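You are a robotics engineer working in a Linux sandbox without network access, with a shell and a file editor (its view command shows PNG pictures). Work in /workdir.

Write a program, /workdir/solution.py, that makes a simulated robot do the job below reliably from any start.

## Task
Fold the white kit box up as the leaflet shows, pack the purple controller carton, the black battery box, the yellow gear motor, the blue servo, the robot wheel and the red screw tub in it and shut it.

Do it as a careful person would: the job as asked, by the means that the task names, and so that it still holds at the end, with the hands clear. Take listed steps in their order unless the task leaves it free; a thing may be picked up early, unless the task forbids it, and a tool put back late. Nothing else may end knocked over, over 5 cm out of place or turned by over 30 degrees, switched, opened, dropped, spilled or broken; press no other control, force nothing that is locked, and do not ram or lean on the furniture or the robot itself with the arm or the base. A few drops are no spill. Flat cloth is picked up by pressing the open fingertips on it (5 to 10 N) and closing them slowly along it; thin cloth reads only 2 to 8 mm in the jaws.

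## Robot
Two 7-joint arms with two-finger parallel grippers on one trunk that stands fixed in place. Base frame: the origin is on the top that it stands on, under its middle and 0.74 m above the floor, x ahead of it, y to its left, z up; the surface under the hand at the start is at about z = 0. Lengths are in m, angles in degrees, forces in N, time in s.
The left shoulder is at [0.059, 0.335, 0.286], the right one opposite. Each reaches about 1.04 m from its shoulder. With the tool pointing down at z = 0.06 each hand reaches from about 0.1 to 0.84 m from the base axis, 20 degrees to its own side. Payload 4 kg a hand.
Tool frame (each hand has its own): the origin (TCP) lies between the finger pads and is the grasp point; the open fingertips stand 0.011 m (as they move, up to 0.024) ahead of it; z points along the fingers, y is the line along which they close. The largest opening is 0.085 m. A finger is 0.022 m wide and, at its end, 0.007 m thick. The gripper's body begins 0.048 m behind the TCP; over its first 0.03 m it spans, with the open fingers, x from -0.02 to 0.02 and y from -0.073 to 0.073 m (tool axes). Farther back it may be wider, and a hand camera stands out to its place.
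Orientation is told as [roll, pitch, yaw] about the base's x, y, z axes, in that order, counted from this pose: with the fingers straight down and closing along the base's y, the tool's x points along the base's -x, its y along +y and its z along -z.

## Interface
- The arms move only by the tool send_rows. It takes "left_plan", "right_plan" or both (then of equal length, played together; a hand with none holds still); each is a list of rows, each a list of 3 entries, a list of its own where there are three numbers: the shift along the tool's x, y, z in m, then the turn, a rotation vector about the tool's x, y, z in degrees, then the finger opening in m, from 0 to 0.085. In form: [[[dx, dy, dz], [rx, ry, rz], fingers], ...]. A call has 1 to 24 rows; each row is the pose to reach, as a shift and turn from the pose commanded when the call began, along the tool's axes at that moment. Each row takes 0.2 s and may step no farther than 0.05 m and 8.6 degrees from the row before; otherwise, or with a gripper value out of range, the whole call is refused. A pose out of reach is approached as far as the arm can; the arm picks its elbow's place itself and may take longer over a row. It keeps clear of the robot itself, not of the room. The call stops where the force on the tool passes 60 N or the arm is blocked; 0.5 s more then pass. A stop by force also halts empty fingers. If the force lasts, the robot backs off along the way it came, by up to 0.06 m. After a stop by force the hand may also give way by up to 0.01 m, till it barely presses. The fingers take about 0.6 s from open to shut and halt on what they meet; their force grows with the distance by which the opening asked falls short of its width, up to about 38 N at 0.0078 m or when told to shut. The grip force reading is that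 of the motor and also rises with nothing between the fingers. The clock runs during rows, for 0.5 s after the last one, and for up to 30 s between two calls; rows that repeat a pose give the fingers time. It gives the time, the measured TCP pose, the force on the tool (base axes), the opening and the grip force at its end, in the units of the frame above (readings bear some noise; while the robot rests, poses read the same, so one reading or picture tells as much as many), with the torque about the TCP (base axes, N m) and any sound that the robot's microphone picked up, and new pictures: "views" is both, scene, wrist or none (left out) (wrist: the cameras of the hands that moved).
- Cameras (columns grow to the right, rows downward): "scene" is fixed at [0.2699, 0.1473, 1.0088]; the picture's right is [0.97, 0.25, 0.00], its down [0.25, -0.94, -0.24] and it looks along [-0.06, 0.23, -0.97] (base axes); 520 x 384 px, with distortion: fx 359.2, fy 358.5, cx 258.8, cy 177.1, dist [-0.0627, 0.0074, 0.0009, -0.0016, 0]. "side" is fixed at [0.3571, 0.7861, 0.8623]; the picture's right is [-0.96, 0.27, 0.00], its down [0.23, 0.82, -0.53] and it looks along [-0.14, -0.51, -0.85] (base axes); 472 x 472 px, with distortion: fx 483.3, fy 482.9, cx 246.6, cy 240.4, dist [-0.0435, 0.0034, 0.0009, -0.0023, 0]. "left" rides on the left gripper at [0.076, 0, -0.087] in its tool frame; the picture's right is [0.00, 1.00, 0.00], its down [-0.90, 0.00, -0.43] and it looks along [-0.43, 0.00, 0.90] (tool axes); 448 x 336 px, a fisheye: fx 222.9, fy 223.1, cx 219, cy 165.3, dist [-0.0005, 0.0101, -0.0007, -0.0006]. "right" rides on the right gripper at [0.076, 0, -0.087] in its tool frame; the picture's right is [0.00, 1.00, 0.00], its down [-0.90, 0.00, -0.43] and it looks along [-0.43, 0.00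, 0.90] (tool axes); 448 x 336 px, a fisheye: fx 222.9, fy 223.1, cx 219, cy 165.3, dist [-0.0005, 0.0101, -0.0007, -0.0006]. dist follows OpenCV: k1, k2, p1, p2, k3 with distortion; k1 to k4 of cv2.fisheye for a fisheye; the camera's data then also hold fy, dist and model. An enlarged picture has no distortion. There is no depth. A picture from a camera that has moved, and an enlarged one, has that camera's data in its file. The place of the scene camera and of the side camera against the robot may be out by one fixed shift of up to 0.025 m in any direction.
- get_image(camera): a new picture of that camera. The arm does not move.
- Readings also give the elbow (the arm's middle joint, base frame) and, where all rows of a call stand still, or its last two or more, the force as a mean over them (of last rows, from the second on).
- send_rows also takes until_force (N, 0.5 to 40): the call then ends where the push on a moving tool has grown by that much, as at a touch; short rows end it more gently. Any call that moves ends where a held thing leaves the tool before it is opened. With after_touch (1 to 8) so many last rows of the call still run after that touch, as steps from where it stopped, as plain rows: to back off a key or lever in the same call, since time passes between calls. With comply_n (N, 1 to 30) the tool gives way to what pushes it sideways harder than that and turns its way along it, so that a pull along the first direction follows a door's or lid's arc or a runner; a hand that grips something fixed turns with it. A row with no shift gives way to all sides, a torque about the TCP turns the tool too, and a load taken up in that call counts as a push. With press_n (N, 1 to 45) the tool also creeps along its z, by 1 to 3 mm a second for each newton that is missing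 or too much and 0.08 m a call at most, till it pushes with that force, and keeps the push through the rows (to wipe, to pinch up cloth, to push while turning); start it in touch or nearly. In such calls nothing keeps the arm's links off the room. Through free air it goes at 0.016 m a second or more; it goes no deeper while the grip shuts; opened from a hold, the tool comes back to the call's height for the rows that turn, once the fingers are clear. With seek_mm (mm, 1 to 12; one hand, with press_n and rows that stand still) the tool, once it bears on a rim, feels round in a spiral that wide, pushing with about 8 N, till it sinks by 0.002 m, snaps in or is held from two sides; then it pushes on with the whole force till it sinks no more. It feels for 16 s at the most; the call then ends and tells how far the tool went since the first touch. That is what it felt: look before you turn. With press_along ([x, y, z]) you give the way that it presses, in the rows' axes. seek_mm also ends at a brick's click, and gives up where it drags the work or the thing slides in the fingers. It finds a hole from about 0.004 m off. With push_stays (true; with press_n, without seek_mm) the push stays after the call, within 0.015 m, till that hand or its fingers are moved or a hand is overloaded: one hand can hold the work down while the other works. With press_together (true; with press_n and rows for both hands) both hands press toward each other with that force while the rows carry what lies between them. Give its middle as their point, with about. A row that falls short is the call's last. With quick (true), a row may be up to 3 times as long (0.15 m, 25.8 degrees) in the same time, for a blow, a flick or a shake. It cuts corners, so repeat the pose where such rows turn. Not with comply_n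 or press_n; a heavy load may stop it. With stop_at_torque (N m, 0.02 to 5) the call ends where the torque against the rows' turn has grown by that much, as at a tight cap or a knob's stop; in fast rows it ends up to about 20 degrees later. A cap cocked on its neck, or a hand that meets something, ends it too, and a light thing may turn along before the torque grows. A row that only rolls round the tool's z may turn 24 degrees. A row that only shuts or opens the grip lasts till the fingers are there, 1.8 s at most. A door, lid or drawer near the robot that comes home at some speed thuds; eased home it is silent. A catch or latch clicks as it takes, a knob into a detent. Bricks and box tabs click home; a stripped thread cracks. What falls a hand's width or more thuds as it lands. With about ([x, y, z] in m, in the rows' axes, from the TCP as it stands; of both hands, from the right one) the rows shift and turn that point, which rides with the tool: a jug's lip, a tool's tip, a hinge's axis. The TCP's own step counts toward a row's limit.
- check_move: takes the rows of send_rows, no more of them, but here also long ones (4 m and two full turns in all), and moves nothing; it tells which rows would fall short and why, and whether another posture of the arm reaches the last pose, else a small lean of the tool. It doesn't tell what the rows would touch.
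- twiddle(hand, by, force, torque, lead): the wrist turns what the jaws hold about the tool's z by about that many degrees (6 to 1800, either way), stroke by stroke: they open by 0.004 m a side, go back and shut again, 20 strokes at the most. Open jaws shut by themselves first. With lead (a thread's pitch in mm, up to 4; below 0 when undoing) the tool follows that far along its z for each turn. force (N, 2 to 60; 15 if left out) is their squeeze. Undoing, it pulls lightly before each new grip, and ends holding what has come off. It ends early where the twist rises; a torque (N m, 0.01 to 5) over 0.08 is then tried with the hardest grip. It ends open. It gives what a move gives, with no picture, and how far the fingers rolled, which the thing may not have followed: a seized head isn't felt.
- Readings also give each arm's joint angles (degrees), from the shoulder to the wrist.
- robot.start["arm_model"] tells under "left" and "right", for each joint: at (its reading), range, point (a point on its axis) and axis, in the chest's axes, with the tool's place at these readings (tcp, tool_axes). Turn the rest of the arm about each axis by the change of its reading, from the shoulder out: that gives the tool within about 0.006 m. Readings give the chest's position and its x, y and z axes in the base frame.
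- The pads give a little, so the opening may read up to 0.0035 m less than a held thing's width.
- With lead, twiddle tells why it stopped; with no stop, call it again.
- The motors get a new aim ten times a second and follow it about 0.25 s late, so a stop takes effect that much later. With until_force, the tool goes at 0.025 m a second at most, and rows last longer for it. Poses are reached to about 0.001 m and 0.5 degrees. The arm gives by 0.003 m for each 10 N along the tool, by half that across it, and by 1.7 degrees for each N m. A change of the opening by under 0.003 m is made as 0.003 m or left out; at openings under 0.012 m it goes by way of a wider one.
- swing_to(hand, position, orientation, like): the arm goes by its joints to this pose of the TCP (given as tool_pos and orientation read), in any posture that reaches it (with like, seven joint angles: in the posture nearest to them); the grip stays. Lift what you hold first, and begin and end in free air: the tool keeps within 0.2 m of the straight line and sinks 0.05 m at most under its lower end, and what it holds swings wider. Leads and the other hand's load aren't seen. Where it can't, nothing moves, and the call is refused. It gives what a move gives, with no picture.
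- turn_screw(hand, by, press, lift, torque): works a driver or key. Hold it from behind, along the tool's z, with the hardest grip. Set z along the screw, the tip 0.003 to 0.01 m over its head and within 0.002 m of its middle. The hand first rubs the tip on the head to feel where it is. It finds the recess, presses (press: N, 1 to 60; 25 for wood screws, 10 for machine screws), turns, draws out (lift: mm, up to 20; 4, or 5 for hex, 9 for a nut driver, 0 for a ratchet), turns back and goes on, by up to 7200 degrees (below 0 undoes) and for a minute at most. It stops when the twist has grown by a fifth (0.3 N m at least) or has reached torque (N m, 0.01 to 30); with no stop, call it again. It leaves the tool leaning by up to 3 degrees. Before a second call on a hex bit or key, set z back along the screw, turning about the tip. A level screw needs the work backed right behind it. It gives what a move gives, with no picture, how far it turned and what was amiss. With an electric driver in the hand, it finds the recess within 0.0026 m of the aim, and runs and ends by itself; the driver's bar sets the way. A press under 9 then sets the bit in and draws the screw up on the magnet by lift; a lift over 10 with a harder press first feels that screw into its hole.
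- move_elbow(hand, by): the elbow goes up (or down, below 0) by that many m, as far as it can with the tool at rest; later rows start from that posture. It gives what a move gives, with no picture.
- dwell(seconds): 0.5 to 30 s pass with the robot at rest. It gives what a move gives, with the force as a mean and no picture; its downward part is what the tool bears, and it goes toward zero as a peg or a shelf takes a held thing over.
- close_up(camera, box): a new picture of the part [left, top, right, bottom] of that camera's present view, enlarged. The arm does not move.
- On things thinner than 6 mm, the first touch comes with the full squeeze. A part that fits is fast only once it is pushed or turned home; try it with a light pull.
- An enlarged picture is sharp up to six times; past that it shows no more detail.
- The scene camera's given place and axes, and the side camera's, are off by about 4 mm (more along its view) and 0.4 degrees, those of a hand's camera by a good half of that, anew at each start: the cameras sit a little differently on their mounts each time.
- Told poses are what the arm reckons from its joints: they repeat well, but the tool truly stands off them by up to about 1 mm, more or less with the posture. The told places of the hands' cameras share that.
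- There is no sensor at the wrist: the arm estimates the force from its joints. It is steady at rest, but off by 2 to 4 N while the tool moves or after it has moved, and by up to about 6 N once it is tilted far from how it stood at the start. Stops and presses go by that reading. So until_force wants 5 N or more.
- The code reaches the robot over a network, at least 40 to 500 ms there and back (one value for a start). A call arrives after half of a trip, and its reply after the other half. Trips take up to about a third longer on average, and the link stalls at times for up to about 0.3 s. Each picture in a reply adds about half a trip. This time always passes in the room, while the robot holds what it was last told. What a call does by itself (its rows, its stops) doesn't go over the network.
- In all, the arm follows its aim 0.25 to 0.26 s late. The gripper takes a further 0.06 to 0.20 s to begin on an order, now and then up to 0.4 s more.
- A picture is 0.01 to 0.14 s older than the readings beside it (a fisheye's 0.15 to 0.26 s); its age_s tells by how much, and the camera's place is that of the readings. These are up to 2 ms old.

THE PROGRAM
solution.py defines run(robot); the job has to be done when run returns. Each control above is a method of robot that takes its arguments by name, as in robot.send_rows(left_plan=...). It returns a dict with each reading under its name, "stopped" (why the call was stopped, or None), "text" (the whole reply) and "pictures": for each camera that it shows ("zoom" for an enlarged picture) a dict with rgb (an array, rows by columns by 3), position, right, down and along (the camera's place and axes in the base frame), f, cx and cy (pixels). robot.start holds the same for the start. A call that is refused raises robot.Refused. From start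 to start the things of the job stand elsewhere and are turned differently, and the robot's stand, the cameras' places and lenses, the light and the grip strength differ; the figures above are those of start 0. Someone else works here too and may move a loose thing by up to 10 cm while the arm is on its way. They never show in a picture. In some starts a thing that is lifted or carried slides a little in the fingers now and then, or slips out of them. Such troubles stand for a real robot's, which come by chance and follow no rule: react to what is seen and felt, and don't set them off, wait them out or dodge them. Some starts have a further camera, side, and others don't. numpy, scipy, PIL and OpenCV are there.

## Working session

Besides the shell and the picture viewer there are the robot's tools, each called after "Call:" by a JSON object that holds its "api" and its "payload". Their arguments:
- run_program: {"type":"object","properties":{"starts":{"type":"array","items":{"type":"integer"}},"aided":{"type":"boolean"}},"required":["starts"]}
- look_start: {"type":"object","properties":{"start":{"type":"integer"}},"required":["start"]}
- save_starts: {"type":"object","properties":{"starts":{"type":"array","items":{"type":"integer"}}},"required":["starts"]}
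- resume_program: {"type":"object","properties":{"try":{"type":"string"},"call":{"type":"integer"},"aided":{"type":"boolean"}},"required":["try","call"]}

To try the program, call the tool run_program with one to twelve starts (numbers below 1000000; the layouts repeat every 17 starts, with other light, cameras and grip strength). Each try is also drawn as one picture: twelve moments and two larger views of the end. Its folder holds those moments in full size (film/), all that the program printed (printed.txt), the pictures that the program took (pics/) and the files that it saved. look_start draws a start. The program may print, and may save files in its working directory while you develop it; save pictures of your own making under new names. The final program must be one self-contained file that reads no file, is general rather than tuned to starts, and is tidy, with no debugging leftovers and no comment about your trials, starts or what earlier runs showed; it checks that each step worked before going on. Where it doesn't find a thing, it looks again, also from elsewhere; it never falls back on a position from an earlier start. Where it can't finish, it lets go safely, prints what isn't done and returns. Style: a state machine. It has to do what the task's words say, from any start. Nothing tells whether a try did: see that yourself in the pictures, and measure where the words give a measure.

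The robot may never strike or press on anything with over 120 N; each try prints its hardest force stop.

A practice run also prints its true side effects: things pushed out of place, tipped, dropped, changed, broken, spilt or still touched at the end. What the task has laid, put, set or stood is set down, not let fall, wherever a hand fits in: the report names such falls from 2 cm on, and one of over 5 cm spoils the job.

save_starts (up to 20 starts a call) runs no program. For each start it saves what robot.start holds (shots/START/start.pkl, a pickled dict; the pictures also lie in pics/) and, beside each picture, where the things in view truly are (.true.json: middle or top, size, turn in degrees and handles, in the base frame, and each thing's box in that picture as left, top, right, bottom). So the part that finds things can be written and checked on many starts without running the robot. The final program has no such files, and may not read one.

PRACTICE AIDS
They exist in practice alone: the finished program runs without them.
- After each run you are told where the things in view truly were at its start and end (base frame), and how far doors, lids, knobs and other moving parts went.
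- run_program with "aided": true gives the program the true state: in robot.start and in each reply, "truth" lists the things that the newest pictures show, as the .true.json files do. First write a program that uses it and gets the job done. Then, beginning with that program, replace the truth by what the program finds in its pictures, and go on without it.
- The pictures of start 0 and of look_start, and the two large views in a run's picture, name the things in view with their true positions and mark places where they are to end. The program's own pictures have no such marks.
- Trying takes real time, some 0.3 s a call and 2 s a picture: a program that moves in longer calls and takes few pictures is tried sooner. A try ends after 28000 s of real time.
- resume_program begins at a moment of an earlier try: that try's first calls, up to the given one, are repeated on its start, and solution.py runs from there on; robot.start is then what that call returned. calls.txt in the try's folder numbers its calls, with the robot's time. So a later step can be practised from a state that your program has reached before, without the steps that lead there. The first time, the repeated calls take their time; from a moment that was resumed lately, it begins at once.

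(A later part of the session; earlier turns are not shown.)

Call:
{"api": "run_program", "payload": {"starts": [88,91,92,93,94,95,96,97,98,99], "aided": true}}

```text
start 88: the program ran to its end; ended at 793 s after 414 calls; force stops 0; side effects: none; picture: runs/067_start88/film.png
truly, at the start (base frame, m): white kit box middle [0.293, 0.362, 0.001], turned 130.0 degrees; purple controller carton middle [0.611, 0.609, 0.013], turned -147.0 degrees; white kit box inside top [0.292, 0.362, 0.002], turned 130.0 degrees; black battery box middle [0.536, 0.562, 0.013], turned -150.0 degrees; yellow gear motor middle [0.571, 0.673, 0.014], turned -146.0 degrees; blue servo middle [0.497, 0.625, 0.012], turned -149.0 degrees; robot wheel middle [0.531, 0.738, 0.013], turned -145.0 degrees; red screw tub middle [0.456, 0.691, 0.014], turned -148.0 degrees; box leaflet middle [0.509, 0.189, 0.133], turned -128.0 degrees; goods tray middle [0.533, 0.65, 0.005], turned -148.0 degrees; white kit box inner wall middle [0.414, 0.464, 0.001], turned to -0.0 degrees (shut 90.0, open 0.0); white kit box wall top middle [0.392, 0.446, 0.001], turned to -0.0 degrees (shut 90.0, open 0.0); white kit box left back ear middle [0.297, 0.2, 0.001], turned to 0.0 degrees (shut 90.0, open 0.0); white kit box right front ear middle [0.289, 0.525, 0.001], turned to -0.0 degrees (shut 90.0, open 0.0); white kit box left lid wing middle [0.214, 0.142, 0.001], turned to 0.0 degrees (shut 90.0, open 0.0); white kit box front wall middle [0.37, 0.427, 0.001], turned to -0.0 degrees (shut 90.0, open 0.0)
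truly, at the end (base frame, m): white kit box middle [0.309, 0.483, 0.001], turned 74.0 degrees; white kit box wall top middle [0.378, 0.463, 0.054], turned to 90.2 degrees (shut 90.0, open 0.0); white kit box lid flap middle [0.372, 0.465, 0.036], turned to 89.1 degrees (shut 90.0, open 0.0); white kit box front wall middle [0.38, 0.462, 0.028], turned to 89.5 degrees (shut 90.0, open 0.0); white kit box inner wall middle [0.376, 0.464, 0.028], turned to 89.1 degrees (shut 90.0, open 0.0); white kit box right front ear middle [0.398, 0.532, 0.028], turned to 89.6 degrees (shut 90.0, open 0.0); white kit box lid middle [0.303, 0.485, 0.056], turned to 90.5 degrees (shut 90.0, open 0.0); white kit box left lid wing middle [0.28, 0.391, 0.036], turned to 92.6 degrees (shut 90.0, open 0.0); white kit box left side middle [0.28, 0.386, 0.028], turned to 89.8 degrees (shut 90.0, open 0.0); white kit box right lid wing middle [0.334, 0.576, 0.036], turned to 92.2 degrees (shut 90.0, open 0.0); white kit box back wall middle [0.236, 0.504, 0.028], turned to 87.7 degrees (shut 90.0, open 0.0); white kit box right side middle [0.337, 0.58, 0.028], turned to 89.3 degrees (shut 90.0, open 0.0); white kit box right back ear middle [0.26, 0.573, 0.028], turned to 90.0 degrees (shut 90.0, open 0.0); box leaflet middle [0.509, 0.189, 0.133], turned -128.0 degrees; goods tray middle [0.533, 0.65, 0.005], turned -148.0 degrees; yellow polishing cloth middle [0.766, 0.45, 0.018], its own corners [[0.804, 0.384, 0.001], [0.874, 0.433, 0.007], [0.69, 0.494, 0.001], [0.671, 0.368, 0.001]], 29% lying open
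truly, parts that move: white kit box inner wall turns from 90 (shut) to 0 (open) degrees: -0 at the start, -0 to 106.5 on the way, 89.1 at the end; white kit box wall top turns from 90 (shut) to 0 (open) degrees: -0 at the start, -0 to 92.6 on the way, 90.2 at the end; white kit box left back ear turns from 90 (shut) to 0 (open) degrees: 0 at the start, -77.5 to 172 on the way, 89.6 at the end; white kit box right front ear turns from 90 (shut) to 0 (open) degrees: -0 at the start, -75.8 to 172 on the way, 89.6 at the end; white kit box left lid wing turns from 90 (shut) to 0 (open) degrees: 0 at the start, 0 to 172 on the way, 92.6 at the end; white kit box front wall turns from 90 (shut) to 0 (open) degrees: -0 at the start, -0 to 90.3 on the way, 89.5 at the end; white kit box back wall turns from 90 (shut) to 0 (open) degrees: -0 at the start, -0.2 to 90.5 on the way, 87.7 at the end; white kit box left side turns from 90 (shut) to 0 (open) degrees: 0 at the start, 0 to 163.9 on the way, 89.8 at the end

start 91: the program ran to its end; ended at 861 s after 426 calls; force stops 0; side effects: none; picture: runs/067_start91/film.png
truly, at the start (base frame, m): white kit box middle [0.275, 0.306, 0.001], turned 146.0 degrees; purple controller carton middle [0.543, 0.549, 0.013], turned -131.0 degrees; white kit box inside top [0.275, 0.305, 0.002], turned 146.0 degrees; black battery box middle [0.484, 0.484, 0.013], turned -134.0 degrees; yellow gear motor middle [0.487, 0.6, 0.014], turned -130.0 degrees; blue servo middle [0.429, 0.533, 0.012], turned -133.0 degrees; robot wheel middle [0.431, 0.651, 0.013], turned -129.0 degrees; red screw tub middle [0.371, 0.586, 0.014], turned -132.0 degrees; box leaflet middle [0.467, 0.069, 0.133], turned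 -138.0 degrees; white kit box inner wall middle [0.365, 0.437, 0.001], turned to -0.0 degrees (shut 90.0, open 0.0); white kit box wall top middle [0.349, 0.414, 0.001], turned to -0.0 degrees (shut 90.0, open 0.0); white kit box front wall middle [0.333, 0.39, 0.001], turned to -0.0 degrees (shut 90.0, open 0.0); goods tray middle [0.457, 0.567, 0.005], turned -132.0 degrees; white kit box left front ear middle [0.438, 0.318, 0.001], turned to -0.0 degrees (shut 90.0, open 0.0); white kit box right front ear middle [0.228, 0.462, 0.001], turned to -0.0 degrees (shut 90.0, open 0.0); white kit box left lid wing middle [0.259, 0.073, 0.001], turned to 0.0 degrees (shut 90.0, open 0.0)
truly, at the end (base frame, m): white kit box middle [0.222, 0.182, 0.001], turned -11.0 degrees; purple controller carton middle [0.265, 0.147, 0.011], turned 79.0 degrees; white kit box inside top [0.222, 0.183, 0.002], turned -11.0 degrees; black battery box middle [0.181, 0.218, 0.011], turned 79.0 degrees; yellow gear motor middle [0.224, 0.168, 0.012], turned 82.0 degrees; blue servo middle [0.278, 0.205, 0.01], turned 80.0 degrees; robot wheel middle [0.171, 0.162, 0.011], turned -157.0 degrees; red screw tub middle [0.229, 0.221, 0.012], turned 16.0 degrees; white kit box wall top middle [0.208, 0.111, 0.054], turned to 89.4 degrees (shut 90.0, open 0.0); white kit box lid flap middle [0.209, 0.117, 0.033], turned to 88.6 degrees (shut 90.0, open 0.0); white kit box front wall middle [0.207, 0.108, 0.028], turned to 89.5 degrees (shut 90.0, open 0.0); white kit box inner wall middle [0.208, 0.113, 0.028], turned to 89.8 degrees (shut 90.0, open 0.0); white kit box right front ear middle [0.279, 0.097, 0.028], turned to 89.6 degrees (shut 90.0, open 0.0); white kit box left front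 ear middle [0.137, 0.124, 0.028], turned to 89.6 degrees (shut 90.0, open 0.0); white kit box lid middle [0.223, 0.187, 0.055], turned to 91.3 degrees (shut 90.0, open 0.0); white kit box right lid wing middle [0.317, 0.165, 0.034], turned to 92.4 degrees (shut 90.0, open 0.0)
truly, parts that move: white kit box inner wall turns from 90 (shut) to 0 (open) degrees: -0 at the start, -0 to 106.2 on the way, 89.8 at the end; white kit box wall top turns from 90 (shut) to 0 (open) degrees: -0 at the start, -0 to 90.5 on the way, 89.4 at the end; white kit box front wall turns from 90 (shut) to 0 (open) degrees: -0 at the start, -0 to 90.5 on the way, 89.5 at the end; white kit box left front ear turns from 90 (shut) to 0 (open) degrees: -0 at the start, -72.3 to 172 on the way, 89.6 at the end; white kit box right front ear turns from 90 (shut) to 0 (open) degrees: -0 at the start, -75.5 to 172 on the way, 89.6 at the end; white kit box left lid wing turns from 90 (shut) to 0 (open) degrees: 0 at the start, 0 to 172 on the way, 92 at the end; white kit box back wall turns from 90 (shut) to 0 (open) degrees: -0 at the start, -0.2 to 90.5 on the way, 90.5 at the end; white kit box lid turns from 90 (shut) to 0 (open) degrees: 0 at the start, -0.6 to 91.3 on the way, 91.3 at the end

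start 92: the program ran to its end; ended at 819 s after 419 calls; force stops 0; side effects: none; picture: runs/067_start92/film.png
truly, at the start (base frame, m): white kit box middle [0.288, 0.365, 0.001], turned 143.0 degrees; purple controller carton middle [0.616, 0.633, 0.013], turned -127.0 degrees; white kit box inside top [0.288, 0.365, 0.002], turned 143.0 degrees; black battery box middle [0.562, 0.563, 0.013], turned -130.0 degrees; yellow gear motor middle [0.555, 0.679, 0.014], turned -126.0 degrees; blue servo middle [0.503, 0.608, 0.012], turned -129.0 degrees; robot wheel middle [0.495, 0.726, 0.013], turned -125.0 degrees; red screw tub middle [0.441, 0.656, 0.014], turned -128.0 degrees; box leaflet middle [0.524, 0.168, 0.133], turned -137.0 degrees; white kit box left lid wing middle [0.26, 0.133, 0.001], turned to 0.0 degrees (shut 90.0, open 0.0); white kit box left back ear middle [0.329, 0.208, 0.001], turned to 0.0 degrees (shut 90.0, open 0.0); white kit box left side middle [0.39, 0.288, 0.001], turned to 0.0 degrees (shut 90.0, open 0.0); white kit box lid middle [0.168, 0.207, 0.001], turned to 0.0 degrees (shut 90.0, open 0.0); white kit box back wall middle [0.227, 0.285, 0.001], turned to -0.0 degrees (shut 90.0, open 0.0); white kit box lid flap middle [0.112, 0.133, 0.001], turned to 0.0 degrees (shut 90.0, open 0.0); white kit box right front ear middle [0.248, 0.523, 0.001], turned to -0.0 degrees (shut 90.0, open 0.0)
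truly, at the end (base frame, m): white kit box middle [0.285, 0.291, 0.001], turned -15.0 degrees; purple controller carton middle [0.326, 0.253, 0.011], turned -104.0 degrees; white kit box inside top [0.285, 0.293, 0.002], turned -15.0 degrees; black battery box middle [0.245, 0.335, 0.011], turned -105.0 degrees; yellow gear motor middle [0.286, 0.265, 0.012], turned -101.0 degrees; blue servo middle [0.342, 0.309, 0.01], turned 77.0 degrees; robot wheel middle [0.235, 0.275, 0.011], turned -158.0 degrees; red screw tub middle [0.3, 0.328, 0.012], turned 1.0 degrees; white kit box wall top middle [0.266, 0.221, 0.054], turned to 88.4 degrees (shut 90.0, open 0.0); white kit box front wall middle [0.265, 0.219, 0.028], turned to 89.5 degrees (shut 90.0, open 0.0); white kit box lid flap middle [0.267, 0.227, 0.03], turned to 88.6 degrees (shut 90.0, open 0.0); white kit box inner wall middle [0.267, 0.224, 0.028], turned to 90.8 degrees (shut 90.0, open 0.0); white kit box left front ear middle [0.196, 0.24, 0.028], turned to 89.6 degrees (shut 90.0, open 0.0); white kit box right front ear middle [0.335, 0.203, 0.028], turned to 89.6 degrees (shut 90.0, open 0.0); white kit box lid middle [0.286, 0.296, 0.053], turned to 91.4 degrees (shut 90.0, open 0.0); white kit box left lid wing middle [0.191, 0.318, 0.033], turned to 91.6 degrees (shut 90.0, open 0.0)
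truly, parts that move: white kit box left lid wing turns from 90 (shut) to 0 (open) degrees: 0 at the start, 0 to 172 on the way, 91.6 at the end; white kit box left back ear turns from 90 (shut) to 0 (open) degrees: 0 at the start, -55.2 to 172 on the way, 90 at the end; white kit box left side turns from 90 (shut) to 0 (open) degrees: 0 at the start, 0 to 158.9 on the way, 89.2 at the end; white kit box lid turns from 90 (shut) to 0 (open) degrees: 0 at the start, -0.7 to 91.4 on the way, 91.4 at the end; white kit box back wall turns from 90 (shut) to 0 (open) degrees: -0 at the start, -0.2 to 90.6 on the way, 90.2 at the end; white kit box lid flap turns from 90 (shut) to 0 (open) degrees: 0 at the start, 0 to 112 on the way, 88.6 at the end; white kit box right front ear turns from 90 (shut) to 0 (open) degrees: -0 at the start, -78 to 172 on the way, 89.6 at the end; white kit box right back ear turns from 90 (shut) to 0 (open) degrees: 0 at the start, -82 to 172 on the way, 90 at the end

start 93: the program ran to its end; ended at 1106 s after 510 calls; force stops 0; side effects: none; picture: runs/067_start93/film.png
truly, at the start (base frame, m): white kit box middle [0.221, 0.224, 0.001], turned 140.0 degrees; purple controller carton middle [0.465, 0.456, 0.013], turned -147.0 degrees; white kit box inside top [0.22, 0.223, 0.002], turned 140.0 degrees; black battery box middle [0.39, 0.41, 0.013], turned -150.0 degrees; yellow gear motor middle [0.425, 0.521, 0.014], turned -146.0 degrees; blue servo middle [0.352, 0.473, 0.012], turned -149.0 degrees; robot wheel middle [0.386, 0.585, 0.013], turned -145.0 degrees; red screw tub middle [0.311, 0.539, 0.014], turned -148.0 degrees; box leaflet middle [0.375, -0.018, 0.133], turned -135.0 degrees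; white kit box left side middle [0.318, 0.141, 0.001], turned to 0.0 degrees (shut 90.0, open 0.0); white kit box left back ear middle [0.253, 0.065, 0.001], turned to 0.0 degrees (shut 90.0, open 0.0); white kit box left front ear middle [0.384, 0.219, 0.001], turned to -0.0 degrees (shut 90.0, open 0.0); white kit box left lid wing middle [0.18, -0.007, 0.001], turned to 0.0 degrees (shut 90.0, open 0.0); white kit box back wall middle [0.155, 0.146, 0.001], turned to -0.0 degrees (shut 90.0, open 0.0); white kit box front wall middle [0.286, 0.301, 0.001], turned to -0.0 degrees (shut 90.0, open 0.0); white kit box lid middle [0.092, 0.072, 0.001], turned to 0.0 degrees (shut 90.0, open 0.0)
truly, at the end (base frame, m): white kit box wall top middle [0.127, 0.148, 0.054], turned to 87.1 degrees (shut 90.0, open 0.0); white kit box lid flap middle [0.122, 0.148, 0.032], turned to 89.5 degrees (shut 90.0, open 0.0); white kit box front wall middle [0.129, 0.147, 0.028], turned to 89.5 degrees (shut 90.0, open 0.0); white kit box inner wall middle [0.124, 0.148, 0.028], turned to 92.1 degrees (shut 90.0, open 0.0); white kit box lid middle [0.051, 0.157, 0.054], turned to 90.6 degrees (shut 90.0, open 0.0); white kit box left lid wing middle [0.043, 0.061, 0.034], turned to 92.6 degrees (shut 90.0, open 0.0); white kit box right lid wing middle [0.066, 0.252, 0.034], turned to 92.9 degrees (shut 90.0, open 0.0); white kit box back wall middle [-0.019, 0.166, 0.028], turned to 89.4 degrees (shut 90.0, open 0.0); white kit box left side middle [0.043, 0.056, 0.028], turned to 89.7 degrees (shut 90.0, open 0.0); white kit box right side middle [0.068, 0.257, 0.028], turned to 89.2 degrees (shut 90.0, open 0.0); box leaflet middle [0.375, -0.018, 0.133], turned -135.0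 degrees; goods tray middle [0.388, 0.498, 0.005], turned -148.0 degrees
truly, parts that move: white kit box left side turns from 90 (shut) to 0 (open) degrees: 0 at the start, 0 to 164.6 on the way, 89.7 at the end; white kit box left back ear turns from 90 (shut) to 0 (open) degrees: 0 at the start, -80.7 to 172 on the way, 90.2 at the end; white kit box left front ear turns from 90 (shut) to 0 (open) degrees: -0 at the start, -74.3 to 172 on the way, 89.6 at the end; white kit box left lid wing turns from 90 (shut) to 0 (open) degrees: 0 at the start, 0 to 172 on the way, 92.6 at the end; white kit box back wall turns from 90 (shut) to 0 (open) degrees: -0 at the start, -0.4 to 90.5 on the way, 89.4 at the end; white kit box front wall turns from 90 (shut) to 0 (open) degrees: -0 at the start, -0 to 90.5 on the way, 89.5 at the end; white kit box lid turns from 90 (shut) to 0 (open) degrees: 0 at the start, -0.3 to 90.6 on the way, 90.6 at the end; white kit box inner wall turns from 90 (shut) to 0 (open) degrees: -0 at the start, -0 to 125.6 on the way, 92.1 at the end

start 94: the program ran to its end; ended at 979 s after 525 calls; force stops 0; side effects: kit tray was pushed out of place; picture: runs/067_start94/film.png
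truly, at the start (base frame, m): white kit box middle [0.204, 0.225, 0.001], turned 144.0 degrees; purple controller carton middle [0.475, 0.446, 0.013], turned -140.0 degrees; white kit box inside top [0.203, 0.224, 0.002], turned 144.0 degrees; black battery box middle [0.407, 0.39, 0.013], turned -143.0 degrees; yellow gear motor middle [0.427, 0.504, 0.014], turned -139.0 degrees; blue servo middle [0.36, 0.447, 0.012], turned -142.0 degrees; robot wheel middle [0.379, 0.563, 0.013], turned -138.0 degrees; red screw tub middle [0.31, 0.507, 0.014], turned -141.0 degrees; box leaflet middle [0.382, 0.031, 0.133], turned -125.0 degrees; goods tray middle [0.393, 0.477, 0.005], turned -141.0 degrees; white kit box left side middle [0.307, 0.149, 0.001], turned to 0.0 degrees (shut 90.0, open 0.0); white kit box left back ear middle [0.247, 0.069, 0.001], turned to 0.0 degrees (shut 90.0, open 0.0); white kit box left front ear middle [0.367, 0.231, 0.001], turned to -0.0 degrees (shut 90.0, open 0.0); white kit box left lid wing middle [0.179, -0.008, 0.001], turned to 0.0 degrees (shut 90.0, open 0.0); yellow polishing cloth middle [0.624, 0.309, 0.018], its own corners [[0.663, 0.242, 0.001], [0.733, 0.291, 0.007], [0.549, 0.353, 0.001], [0.529, 0.226, 0.001]], 29% lying open; white kit box back wall middle [0.144, 0.144, 0.001], turned to -0.0 degrees (shut 90.0, open 0.0)
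truly, at the end (base frame, m): white kit box middle [0.361, 0.356, 0.001], turned 136.0 degrees; purple controller carton middle [0.346, 0.409, 0.011], turned -134.0 degrees; white kit box inside top [0.36, 0.355, 0.002], turned 136.0 degrees; black battery box middle [0.374, 0.297, 0.011], turned -135.0 degrees; yellow gear motor middle [0.365, 0.369, 0.012], turned -128.0 degrees; blue servo middle [0.304, 0.368, 0.01], turned -134.0 degrees; robot wheel middle [0.412, 0.343, 0.011], turned 164.0 degrees; red screw tub middle [0.334, 0.329, 0.012], turned -59.0 degrees; white kit box wall top middle [0.412, 0.407, 0.054], turned to 93.3 degrees (shut 90.0, open 0.0); white kit box front wall middle [0.413, 0.409, 0.028], turned to 89.5 degrees (shut 90.0, open 0.0); white kit box lid flap middle [0.407, 0.403, 0.031], turned to 87.6 degrees (shut 90.0, open 0.0); white kit box inner wall middle [0.41, 0.405, 0.028], turned to 85.9 degrees (shut 90.0, open 0.0); white kit box left front ear middle [0.463, 0.357, 0.027], turned to 89.6 degrees (shut 90.0, open 0.0); white kit box right front ear middle [0.36, 0.458, 0.028], turned to 89.6 degrees (shut 90.0, open 0.0); goods tray middle [0.441, 0.516, 0.005], turned -134.0 degrees; white kit box lid middle [0.357, 0.352, 0.054], turned to 92.3 degrees (shut 90.0, open 0.0)
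truly, parts that move: white kit box left side turns from 90 (shut) to 0 (open) degrees: 0 at the start, 0 to 164.5 on the way, 90.1 at the end; white kit box left back ear turns from 90 (shut) to 0 (open) degrees: 0 at the start, -80.5 to 172 on the way, 94.1 at the end; white kit box left front ear turns from 90 (shut) to 0 (open) degrees: -0 at the start, -74.1 to 172 on the way, 89.6 at the end; white kit box left lid wing turns from 90 (shut) to 0 (open) degrees: 0 at the start, 0 to 172 on the way, 91.5 at the end; white kit box back wall turns from 90 (shut) to 0 (open) degrees: -0 at the start, -0.5 to 90.5 on the way, 88.1 at the end; white kit box front wall turns from 90 (shut) to 0 (open) degrees: -0 at the start, -0 to 90.4 on the way, 89.5 at the end; white kit box inner wall turns from 90 (shut) to 0 (open) degrees: -0 at the start, -0 to 105.3 on the way, 85.9 at the end; white kit box wall top turns from 90 (shut) to 0 (open) degrees: -0 at the start, -0 to 96.3 on the way, 93.3 at the end

start 95: the program ran to its end; ended at 870 s after 485 calls; force stops 0; side effects: none; picture: runs/067_start95/film.png
truly, at the start (base frame, m): white kit box middle [0.141, 0.177, 0.001], turned -12.0 degrees; purple controller carton middle [0.115, -0.169, 0.013], turned 89.0 degrees; white kit box inside top [0.141, 0.178, 0.002], turned -12.0 degrees; black battery box middle [0.118, -0.081, 0.013], turned 86.0 degrees; yellow gear motor middle [0.191, -0.172, 0.014], turned 90.0 degrees; blue servo middle [0.192, -0.084, 0.012], turned 87.0 degrees; robot wheel middle [0.267, -0.175, 0.013], turned 91.0 degrees; red screw tub middle [0.27, -0.087, 0.014], turned 88.0 degrees; white kit box right side middle [0.265, 0.15, 0.001], turned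 to 0.0 degrees (shut 90.0, open 0.0); white kit box right front ear middle [0.244, 0.051, 0.001], turned to -0.0 degrees (shut 90.0, open 0.0); white kit box right back ear middle [0.286, 0.249, 0.001], turned to 0.0 degrees (shut 90.0, open 0.0); white kit box right lid wing middle [0.298, 0.35, 0.001], turned to 0.0 degrees (shut 90.0, open 0.0)
truly, at the end (base frame, m): white kit box middle [0.242, 0.177, 0.001], turned -10.0 degrees; white kit box wall top middle [0.229, 0.105, 0.054], turned to 91.7 degrees (shut 90.0, open 0.0); white kit box front wall middle [0.229, 0.103, 0.028], turned to 89.5 degrees (shut 90.0, open 0.0); white kit box lid flap middle [0.23, 0.111, 0.03], turned to 87.4 degrees (shut 90.0, open 0.0); white kit box inner wall middle [0.229, 0.108, 0.028], turned to 87.5 degrees (shut 90.0, open 0.0); white kit box right front ear middle [0.3, 0.093, 0.028], turned to 89.6 degrees (shut 90.0, open 0.0); white kit box lid middle [0.243, 0.182, 0.053], turned to 92.5 degrees (shut 90.0, open 0.0); white kit box right lid wing middle [0.337, 0.162, 0.033], turned to 91.6 degrees (shut 90.0, open 0.0); white kit box right side middle [0.341, 0.159, 0.028], turned to 89.6 degrees (shut 90.0, open 0.0); white kit box back wall middle [0.255, 0.251, 0.028], turned to 87.9 degrees (shut 90.0, open 0.0); white kit box left side middle [0.142, 0.194, 0.028], turned to 89.4 degrees (shut 90.0, open 0.0); goods tray middle [0.193, -0.128, 0.005], turned 88.0 degrees; yellow polishing cloth middle [-0.123, -0.16, 0.018], its own corners [[-0.197, -0.14, 0.001], [-0.212, -0.224, 0.007], [-0.039, -0.137, 0.001], [-0.114, -0.034, 0.001]], 29% lying open
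truly, parts that move: white kit box right side turns from 90 (shut) to 0 (open) degrees: 0 at the start, 0 to 165 on the way, 89.6 at the end; white kit box right front ear turns from 90 (shut) to 0 (open) degrees: -0 at the start, -75.3 to 172 on the way, 89.6 at the end; white kit box right back ear turns from 90 (shut) to 0 (open) degrees: 0 at the start, -82 to 172 on the way, 91.2 at the end; white kit box right lid wing turns from 90 (shut) to 0 (open) degrees: 0 at the start, 0 to 172 on the way, 91.6 at the end; white kit box back wall turns from 90 (shut) to 0 (open) degrees: -0 at the start, -0.4 to 90.5 on the way, 87.9 at the end; white kit box lid turns from 90 (shut) to 0 (open) degrees: 0 at the start, -0.2 to 92.5 on the way, 92.5 at the end; white kit box lid flap turns from 90 (shut) to 0 (open) degrees: 0 at the start, 0 to 120.8 on the way, 87.4 at the end; white kit box front wall turns from 90 (shut) to 0 (open) degrees: -0 at the start, -13 to 90.5 on the way, 89.5 at the end

start 96: the program ran to its end; ended at 945 s after 468 calls; force stops 0; side effects: none; picture: runs/067_start96/film.png
truly, at the start (base frame, m): white kit box middle [0.219, 0.214, 0.001], turned 124.0 degrees; purple controller carton middle [0.482, 0.481, 0.013], turned -143.0 degrees; white kit box inside top [0.218, 0.213, 0.002], turned 124.0 degrees; black battery box middle [0.411, 0.43, 0.013], turned -146.0 degrees; yellow gear motor middle [0.438, 0.543, 0.014], turned -142.0 degrees; blue servo middle [0.367, 0.49, 0.012], turned -145.0 degrees; robot wheel middle [0.393, 0.605, 0.013], turned -141.0 degrees; red screw tub middle [0.322, 0.553, 0.014], turned -144.0 degrees; box leaflet middle [0.381, -0.032, 0.133], turned -130.0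 degrees; goods tray middle [0.402, 0.517, 0.005], turned -144.0 degrees; white kit box left side middle [0.291, 0.108, 0.001], turned to 0.0 degrees (shut 90.0, open 0.0); white kit box left front ear middle [0.374, 0.166, 0.001], turned to -0.0 degrees (shut 90.0, open 0.0); white kit box left back ear middle [0.208, 0.052, 0.001], turned to 0.0 degrees (shut 90.0, open 0.0); white kit box inner wall middle [0.349, 0.303, 0.001], turned to -0.0 degrees (shut 90.0, open 0.0); white kit box right front ear middle [0.231, 0.376, 0.001], turned to -0.0 degrees (shut 90.0, open 0.0); white kit box wall top middle [0.326, 0.287, 0.001], turned to -0.0 degrees (shut 90.0, open 0.0)
truly, at the end (base frame, m): white kit box middle [0.192, 0.129, 0.001], turned -16.0 degrees; purple controller carton middle [0.233, 0.092, 0.011], turned 74.0 degrees; white kit box inside top [0.193, 0.131, 0.002], turned -16.0 degrees; black battery box middle [0.155, 0.17, 0.011], turned 74.0 degrees; yellow gear motor middle [0.195, 0.117, 0.012], turned 80.0 degrees; blue servo middle [0.25, 0.148, 0.01], turned 74.0 degrees; robot wheel middle [0.141, 0.114, 0.011], turned 156.0 degrees; red screw tub middle [0.198, 0.169, 0.012], turned 175.0 degrees; white kit box wall top middle [0.173, 0.06, 0.054], turned to 89.0 degrees (shut 90.0, open 0.0); white kit box lid flap middle [0.175, 0.065, 0.034], turned to 88.8 degrees (shut 90.0, open 0.0); white kit box front wall middle [0.172, 0.057, 0.028], turned to 89.5 degrees (shut 90.0, open 0.0); white kit box inner wall middle [0.174, 0.062, 0.028], turned to 90.2 degrees (shut 90.0, open 0.0); white kit box right front ear middle [0.242, 0.04, 0.027], turned to 89.6 degrees (shut 90.0, open 0.0); white kit box left front ear middle [0.104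, 0.079, 0.028], turned to 89.6 degrees (shut 90.0, open 0.0); white kit box lid middle [0.194, 0.135, 0.055], turned to 91.0 degrees (shut 90.0, open 0.0); white kit box right lid wing middle [0.286, 0.105, 0.035], turned to 91.8 degrees (shut 90.0, open 0.0)
truly, parts that move: white kit box left side turns from 90 (shut) to 0 (open) degrees: 0 at the start, 0 to 164.8 on the way, 89.2 at the end; white kit box left front ear turns from 90 (shut) to 0 (open) degrees: -0 at the start, -74.8 to 172 on the way, 89.6 at the end; white kit box left back ear turns from 90 (shut) to 0 (open) degrees: 0 at the start, -81.7 to 172 on the way, 93.7 at the end; white kit box inner wall turns from 90 (shut) to 0 (open) degrees: -0 at the start, -0.1 to 125.2 on the way, 90.2 at the end; white kit box right front ear turns from 90 (shut) to 0 (open) degrees: -0 at the start, -75.1 to 172 on the way, 89.6 at the end; white kit box wall top turns from 90 (shut) to 0 (open) degrees: -0 at the start, -0.2 to 90.5 on the way, 89 at the end; white kit box front wall turns from 90 (shut) to 0 (open) degrees: -0 at the start, -0 to 90.5 on the way, 89.5 at the end; white kit box back wall turns from 90 (shut) to 0 (open) degrees: -0 at the start, -0.4 to 90.5 on the way, 90 at the end

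start 97: the program ran to its end; ended at 1484 s after 674 calls; force stops 0; side effects: none; picture: runs/067_start97/film.png
truly, at the start (base frame, m): white kit box middle [0.108, 0.122, 0.001], turned 124.0 degrees; purple controller carton middle [0.405, 0.376, 0.013], turned -133.0 degrees; white kit box inside top [0.107, 0.121, 0.002], turned 124.0 degrees; black battery box middle [0.344, 0.313, 0.013], turned -136.0 degrees; yellow gear motor middle [0.35, 0.429, 0.014], turned -132.0 degrees; blue servo middle [0.291, 0.364, 0.012], turned -135.0 degrees; robot wheel middle [0.295, 0.482, 0.013], turned -131.0 degrees; red screw tub middle [0.234, 0.418, 0.014], turned -134.0 degrees; box leaflet middle [0.257, -0.102, 0.133], turned -146.0 degrees; white kit box left front ear middle [0.264, 0.073, 0.001], turned to -0.0 degrees (shut 90.0, open 0.0); white kit box left side middle [0.18, 0.016, 0.001], turned to 0.0 degrees (shut 90.0, open 0.0); white kit box inner wall middle [0.24, 0.211, 0.001], turned to -0.0 degrees (shut 90.0, open 0.0); white kit box wall top middle [0.216, 0.195, 0.001], turned to -0.0 degrees (shut 90.0, open 0.0); white kit box front wall middle [0.192, 0.179, 0.001], turned to -0.0 degrees (shut 90.0, open 0.0); goods tray middle [0.32, 0.397, 0.005], turned -134.0 degrees; yellow polishing cloth middle [0.554, 0.238, 0.018], its own corners [[0.592, 0.172, 0.001], [0.662, 0.221, 0.007], [0.478, 0.282, 0.001], [0.459, 0.156, 0.001]], 29% lying open
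truly, at the end (base frame, m): white kit box wall top middle [0.007, 0.138, 0.055], turned to 77.7 degrees (shut 90.0, open 0.0); white kit box lid flap middle [0.002, 0.141, 0.034], turned to 89.0 degrees (shut 90.0, open 0.0); white kit box front wall middle [0.008, 0.136, 0.028], turned to 89.6 degrees (shut 90.0, open 0.0); white kit box inner wall middle [0.004, 0.139, 0.029], turned to 101.4 degrees (shut 90.0, open 0.0); white kit box lid middle [-0.057, 0.183, 0.055], turned to 90.8 degrees (shut 90.0, open 0.0); white kit box right lid wing middle [0.002, 0.259, 0.035], turned to 92.4 degrees (shut 90.0, open 0.0); white kit box back wall middle [-0.114, 0.223, 0.028], turned to 88.0 degrees (shut 90.0, open 0.0); white kit box right side middle [0.006, 0.262, 0.028], turned to 89.2 degrees (shut 90.0, open 0.0); white kit box left side middle [-0.111, 0.097, 0.028], turned to 89.5 degrees (shut 90.0, open 0.0); white kit box right back ear middle [-0.068, 0.28, 0.028], turned to 93.3 degrees (shut 90.0, open 0.0); box leaflet middle [0.257, -0.102, 0.133], turned -146.0 degrees; goods tray middle [0.32, 0.397, 0.005], turned -134.0 degrees
truly, parts that move: white kit box left front ear turns from 90 (shut) to 0 (open) degrees: -0 at the start, -75.8 to 172 on the way, 89.6 at the end; white kit box left side turns from 90 (shut) to 0 (open) degrees: 0 at the start, 0 to 165.1 on the way, 89.5 at the end; white kit box inner wall turns from 90 (shut) to 0 (open) degrees: -0 at the start, -0.1 to 126 on the way, 101.4 at the end; white kit box wall top turns from 90 (shut) to 0 (open) degrees: -0 at the start, -0.1 to 89.9 on the way, 77.7 at the end; white kit box front wall turns from 90 (shut) to 0 (open) degrees: -0 at the start, -0 to 90.6 on the way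, 89.6 at the end; white kit box left back ear turns from 90 (shut) to 0 (open) degrees: 0 at the start, -82 to 172 on the way, 93.7 at the end; white kit box back wall turns from 90 (shut) to 0 (open) degrees: -0 at the start, -0.6 to 90.5 on the way, 88 at the end; white kit box right back ear turns from 90 (shut) to 0 (open) degrees: 0 at the start, -74.4 to 172 on the way, 93.3 at the end

start 98: the program ran to its end; ended at 494 s after 255 calls; force stops 1, the hardest at 60 N; side effects: none; picture: runs/067_start98/film.png
truly, at the start (base frame, m): white kit box middle [0.116, 0.126, 0.001], turned 113.0 degrees; purple controller carton middle [0.416, 0.439, 0.013], turned -118.0 degrees; white kit box inside top [0.115, 0.125, 0.002], turned 113.0 degrees; black battery box middle [0.373, 0.362, 0.013], turned -121.0 degrees; yellow gear motor middle [0.35, 0.476, 0.014], turned -117.0 degrees; blue servo middle [0.308, 0.398, 0.012], turned -120.0 degrees; robot wheel middle [0.283, 0.513, 0.013], turned -116.0 degrees; red screw tub middle [0.24, 0.436, 0.014], turned -119.0 degrees; box leaflet middle [0.365, -0.054, 0.133], turned -135.0 degrees; white kit box left front ear middle [0.259, 0.048, 0.001], turned to -0.0 degrees (shut 90.0, open 0.0); white kit box inner wall middle [0.263, 0.187, 0.001], turned to -0.0 degrees (shut 90.0, open 0.0); white kit box wall top middle [0.236, 0.176, 0.001], turned to -0.0 degrees (shut 90.0, open 0.0); goods tray middle [0.328, 0.437, 0.005], turned -119.0 degrees; white kit box front wall middle [0.21, 0.165, 0.001], turned to -0.0 degrees (shut 90.0, open 0.0); white kit box left side middle [0.166, 0.008, 0.001], turned to 0.0 degrees (shut 90.0, open 0.0); yellow polishing cloth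 middle [0.554, 0.238, 0.018], its own corners [[0.592, 0.172, 0.001], [0.662, 0.221, 0.007], [0.478, 0.282, 0.001], [0.459, 0.156, 0.001]], 29% lying open
truly, at the end (base frame, m): white kit box middle [0.111, 0.142, 0.001], turned 72.0 degrees; purple controller carton middle [0.416, 0.439, 0.013], turned -118.0 degrees; white kit box inside top [0.11, 0.142, 0.002], turned 72.0 degrees; black battery box middle [0.373, 0.362, 0.013], turned -121.0 degrees; yellow gear motor middle [0.35, 0.476, 0.014], turned -117.0 degrees; blue servo middle [0.308, 0.398, 0.012], turned -120.0 degrees; robot wheel middle [0.283, 0.513, 0.013], turned -116.0 degrees; red screw tub middle [0.24, 0.436, 0.014], turned -119.0 degrees; white kit box inner wall middle [0.215, 0.109, 0.072], turned to 9.6 degrees (shut 90.0, open 0.0); white kit box wall top middle [0.216, 0.109, 0.044], turned to 33.1 degrees (shut 90.0, open 0.0); white kit box right front ear middle [0.201, 0.19, 0.029], turned to 93.4 degrees (shut 90.0, open 0.0); white kit box left back ear middle [0.021, 0.093, 0.028], turned to 92.7 degrees (shut 90.0, open 0.0); white kit box front wall middle [0.199, 0.114, 0.021], turned to 49.3 degrees (shut 90.0, open 0.0); white kit box right side middle [0.142, 0.24, 0.028], turned to 86.5 degrees (shut 90.0, open 0.0); white kit box left side middle [0.08, 0.044, 0.028], turned to 87.8 degrees (shut 90.0, open 0.0); white kit box right back ear middle [0.068, 0.234, 0.029], turned to 95.8 degrees (shut 90.0, open 0.0)
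truly, parts that move: white kit box left front ear turns from 90 (shut) to 0 (open) degrees: -0 at the start, -76.1 to 172 on the way, 93.6 at the end; white kit box inner wall turns from 90 (shut) to 0 (open) degrees: -0 at the start, -0 to 22.6 on the way, 9.6 at the end; white kit box wall top turns from 90 (shut) to 0 (open) degrees: -0 at the start, -0 to 62.3 on the way, 33.1 at the end; white kit box front wall turns from 90 (shut) to 0 (open) degrees: -0 at the start, -0 to 90.5 on the way, 49.3 at the end; white kit box left side turns from 90 (shut) to 0 (open) degrees: 0 at the start, 0 to 165.2 on the way, 87.8 at the end; white kit box right front ear turns from 90 (shut) to 0 (open) degrees: -0 at the start, -73.3 to 172 on the way, 93.4 at the end; white kit box back wall turns from 90 (shut) to 0 (open) degrees: -0 at the start, -0.6 to 0.3 on the way, 0 at the end; white kit box right side turns from 90 (shut) to 0 (open) degrees: 0 at the start, 0 to 164.3 on the way, 86.5 at the end

start 99: the program ran to its end; ended at 952 s after 481 calls; force stops 0; side effects: none; picture: runs/067_start99/film.png
truly, at the start (base frame, m): white kit box middle [0.274, 0.33, 0.001], turned 124.0 degrees; purple controller carton middle [0.538, 0.54, 0.013], turned -149.0 degrees; white kit box inside top [0.273, 0.33, 0.002], turned 124.0 degrees; black battery box middle [0.462, 0.496, 0.013], turned -152.0 degrees; yellow gear motor middle [0.501, 0.606, 0.014], turned -148.0 degrees; blue servo middle [0.425, 0.56, 0.012], turned -151.0 degrees; robot wheel middle [0.463, 0.672, 0.013], turned -147.0 degrees; red screw tub middle [0.386, 0.628, 0.014], turned -150.0 degrees; goods tray middle [0.462, 0.584, 0.005], turned -150.0 degrees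; box leaflet middle [0.43, 0.055, 0.133], turned -137.0 degrees; white kit box inner wall middle [0.405, 0.419, 0.001], turned to -0.0 degrees (shut 90.0, open 0.0); white kit box right front ear middle [0.287, 0.493, 0.001], turned to -0.0 degrees (shut 90.0, open 0.0); white kit box wall top middle [0.382, 0.403, 0.001], turned to -0.0 degrees (shut 90.0, open 0.0); white kit box front wall middle [0.358, 0.387, 0.001], turned to -0.0 degrees (shut 90.0, open 0.0); white kit box left back ear middle [0.262, 0.169, 0.001], turned to 0.0 degrees (shut 90.0, open 0.0); white kit box right side middle [0.202, 0.436, 0.001], turned to 0.0 degrees (shut 90.0, open 0.0)
truly, at the end (base frame, m): white kit box wall top middle [0.21, 0.166, 0.054], turned to 89.5 degrees (shut 90.0, open 0.0); white kit box front wall middle [0.208, 0.165, 0.028], turned to 89.5 degrees (shut 90.0, open 0.0); white kit box lid flap middle [0.215, 0.17, 0.031], turned to 87.8 degrees (shut 90.0, open 0.0); white kit box inner wall middle [0.212, 0.168, 0.028], turned to 89.7 degrees (shut 90.0, open 0.0); white kit box lid middle [0.269, 0.218, 0.054], turned to 92.1 degrees (shut 90.0, open 0.0); white kit box left lid wing middle [0.202, 0.288, 0.033], turned to 92.2 degrees (shut 90.0, open 0.0); white kit box back wall middle [0.321, 0.264, 0.028], turned to 88.1 degrees (shut 90.0, open 0.0); white kit box left side middle [0.198, 0.29, 0.028], turned to 89.4 degrees (shut 90.0, open 0.0); white kit box right lid wing middle [0.33, 0.143, 0.033], turned to 92.2 degrees (shut 90.0, open 0.0); white kit box right side middle [0.331, 0.138, 0.028], turned to 89.4 degrees (shut 90.0, open 0.0); box leaflet middle [0.43, 0.055, 0.133], turned -137.0 degrees; goods tray middle [0.462, 0.584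, 0.005], turned -150.0 degrees; yellow polishing cloth middle [0.695, 0.379, 0.018], its own corners [[0.733, 0.313, 0.001], [0.803, 0.362, 0.007], [0.62, 0.423, 0.001], [0.6, 0.297, 0.001]], 29% lying open
truly, parts that move: white kit box inner wall turns from 90 (shut) to 0 (open) degrees: -0 at the start, -0 to 105.3 on the way, 89.7 at the end; white kit box right front ear turns from 90 (shut) to 0 (open) degrees: -0 at the start, -76.5 to 172 on the way, 89.6 at the end; white kit box wall top turns from 90 (shut) to 0 (open) degrees: -0 at the start, -0 to 94 on the way, 89.5 at the end; white kit box front wall turns from 90 (shut) to 0 (open) degrees: -0 at the start, -0 to 90.4 on the way, 89.5 at the end; white kit box left back ear turns from 90 (shut) to 0 (open) degrees: 0 at the start, -79.1 to 172 on the way, 91 at the end; white kit box right side turns from 90 (shut) to 0 (open) degrees: 0 at the start, 0 to 165.4 on the way, 89.4 at the end; white kit box back wall turns from 90 (shut) to 0 (open) degrees: -0 at the start, -0.3 to 90.6 on the way, 88.1 at the end; white kit box left side turns from 90 (shut) to 0 (open) degrees: 0 at the start, 0 to 164.1 on the way, 89.4 at the end
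```

```bash
cd /workdir; ./F.sh 067 | cut -c1-300 | grep -v "^  sound" | awk 'length>0' | sed 's/slide:@[0-9]*/s/g' | head -120
```

```text
# runs/067_start88 survey:@0 rs@33 ls@53 lbe@69 rfe@86 s lfe@113 rbe@130 fw@147 iw@163 lock:@171 
 s tf@198 lw@213 rw@229 s bw@256 seek:@273 +ygm@278 +bbb@297 +rst@315 +rw@333 +pcc@351 +bs@369 count:@387 l@392 
  The box is folded, packed and shut.
  END t=791
# runs/067_start91 
  NO SIDE
 survey:@0 ls@25 s rs@53 rfe@68 lbe@84 lfe@100 s rbe@127 fw@143 iw@158 lock:@166 
 s rw@192 lw@211 tf@226 bw@241 seek:@258 +pcc@262 +ygm@280 +bs@300 +rw@319 
  ?item wheel left False [0.431, 0.651, 0.013]
 +rst@338 s +bbb@370 count:@397 
  ?item box left False [0.181, 0.222, 0.011]
 l@405 
  The box is folded, packed and shut.
  END t=860
# runs/067_start92 
  NO SIDE
 survey:@0 ls@27 s rs@57 lbe@73 rfe@89 rbe@105 lfe@121 fw@137 iw@152 lock:@160 
  stopped send_rows stopped in row 8 (right hand): the arm was blocked; the commanded pose is now the measured one
 s tf@187 rw@201 lw@217 bw@232 seek:@250 +pcc@254 +ygm@272 
  ?item motor left True err -2.0,-4.2,0
 +rw@292 +bs@312 s +rst@341 s +bbb@371 
  ?item box left True err -2.6,-8.9,2
 count:@390 
  ?item box left True err -1.7,-7.1,3
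 l@394 
  The box is folded, packed and shut.
  END t=818
# runs/067_start93 survey:@0 s ls@49 s rs@80 s lfe@110 lbe@127 s rfe@153 rbe@170 fw@187 s s iw@223 lock:@231 
 tf@247 s rw@275 lw@296 s bw@327 seek:@344 +bbb@351 +rw@370 +ygm@388 +rst@406 +pcc@425 s +bs@452 count:@471 s l@488 
  The box is folded, packed and shut.
  END t=1103
# runs/067_start94 
  NO SIDE
 survey:@0 s s ls@55 s rs@84 lbe@102 s lfe@128 rbe@152 s rfe@185 fw@201 s s iw@235 lock:@245 
 lw@260 s tf@292 rw@307 s s 
  move None
 bw@335 seek:@352 +bbb@358 
  ?item box left True err -6.2,-26.4,0
  stopped send_rows stopped in row 3 (left hand): the force on the tool changed by as much as was asked; the commanded pose now lies on the row's line, as far along as the tool got
 seek:@366 +bbb@371 
  ?item box left True err 2.3,-1.6,-12
  ?item box left True err 0.5,-3.0,-29
 +ygm@390 +rw@408 s +bs@435 +rst@453 +pcc@472 
  stopped send_rows stopped in row 4 (left hand): the force on the tool changed by as much as was asked; the commanded pose now lies on the row's line, as far along as the tool got
 count:@490 s 
  move None
 s l@503 
  stopped send_rows stopped in row 3 (right hand): the held thing left the tool; the commanded pose is now the measured one
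  The box is folded, packed and shut.
  END t=978
# runs/067_start95 survey:@0 rs@30 s ls@58 rbe@75 rfe@92 lfe@109 
  !!-> FAILED lfe=18/? pinch 0.004 moved 5,-2  votes [-1804 -1105  -424     0  -336  -514  -412]
 lfe@127 s lbe@154 
  !!-> FAILED lbe=20/? pinch 0.0023 moved 1,0  votes [-5123 -4068 -1883     0   -95  -227  -221]
 lbe@172 fw@188 s iw@215 lock:@224 
 tf@240 rw@255 s s lw@289 bw@305 seek:@323 +ygm@328 
  ?item motor left True err 6.2,-5.8,-9
 seek:@335 +rst@340 +rw@360 +pcc@378 +bbb@400 +ygm@420 +bs@438 count:@458 l@463 
  The box is folded, packed and shut.
  END t=870
# runs/067_start96 
  NO SIDE
 survey:@0 ls@27 s rs@57 rfe@72 lfe@89 s lbe@114 s rbe@141 s fw@174 s s iw@218 lock:@226 
 lw@241 tf@258 s rw@283 bw@300 seek:@316 +ygm@320 +pcc@339 +rw@358 +rst@377 +bbb@398 +bs@419 count:@439 l@443 
  The box is folded, packed and shut.
  END t=944
# runs/067_start97 survey:@0 s ls@47 s s rs@82 s lfe@115 rbe@135 s rfe@167 s s lbe@203 s fw@230 s iw@257 lock:@270 
 lw@286 s tf@313 s s s rw@363 s bw@393 
  !!-> FAILED bw=2/? pinch None moved 6,1  votes [    0 -1939 -2998 -1067]
 s s bw@430 
  !!-> FAILED bw=2/? pinch None moved 3,0  votes [   0 -374 -743 -159]
 s s bw@466 seek:@488 +ygm@497 +rst@519 +bbb@542 +rw@563 +bs@585 
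  ?risc seen box -56,177,54 d1.5 err -3.9,-2.9,-0.4 wt=90/78 iw=90/101 lbe=82/94 rbe=85/94
  ?risc seen box -56,177,54 d1.2 err -3.8,-3.0,-0.3 wt=90/78 iw=90/101 lbe=83/94 rbe=85/94
 +pcc@617 
  stopped send_rows stopped in row 4 (right hand): the force on the tool changed by as much as was asked; the commanded pose now lies on the row's line, as far along as the tool got
 count:@640 l@645 
  The box is folded, packed and shut.
  END t=1481
# runs/067_start98 
  NO SIDE
 survey:@0 s 
  stopped send_rows stopped in row 3 (right hand): the force on the tool passed its limit at 60 N (the readings are from after the stop); the commanded pose is now the measured one
  left side: stopped in row 3 (right hand): the force on the tool passed its limit at 60 N (the readings are from after the stop); the commanded pose is now the measured one
 recover:@39 s ls@58 s rs@85 lfe@101 s lbe@127 rfe@143 rbe@162 fw@180 s s iw@222 lock:@233 
  inner wall: a pose is out of reach
 recover:@235 
  inner wall: a pose is out of reach
 recover:@237 
  inner wall: a pose is out of reach
 recover:@239 
  inner wall: a pose is out of reach
 recover:@241 
  inner wall: a pose is out of reach
 recover:@243 
  inner wall: a pose is out of reach
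 recover:@245 
  inner wall: a pose is out of reach
 recover:@246 
  inner wall: a pose is out of reach
 recover:@247 
  inner wall: a pose is out of reach
 recover:@248 
  inner wall: a pose is out of reach
 recover:@249 
  inner wall: a pose is out of reach
 recover:@250 
  inner wall: a pose is out of reach
 recover:@251 
  inner wall: a pose is out of reach
 recover:@252 give_up:@252 
  Not done: inner wall, left wing, right wing, tuck flap, back wall, purple controller carton, black battery box, yellow gear motor, blue servo, robot wheel, red screw tub, lid
  END t=493
# runs/067_start99 survey:@0 ls@33 s rs@64 rfe@80 lbe@97 lfe@114 s rbe@141 fw@158 iw@174 lock:@182 
 s rw@209 
  !!-> FAILED rw=1/? pinch None moved 2,0  votes [    0  -321  -504  -766 -3043 -1787]
 lw@226 tf@242 rw@257 bw@273 seek:@290 +pcc@295 
  ?item carton left True err 0.8,5.4,0
 +ygm@315 +rw@336 
  ?item wheel left True err -23.1,42.1,0
```

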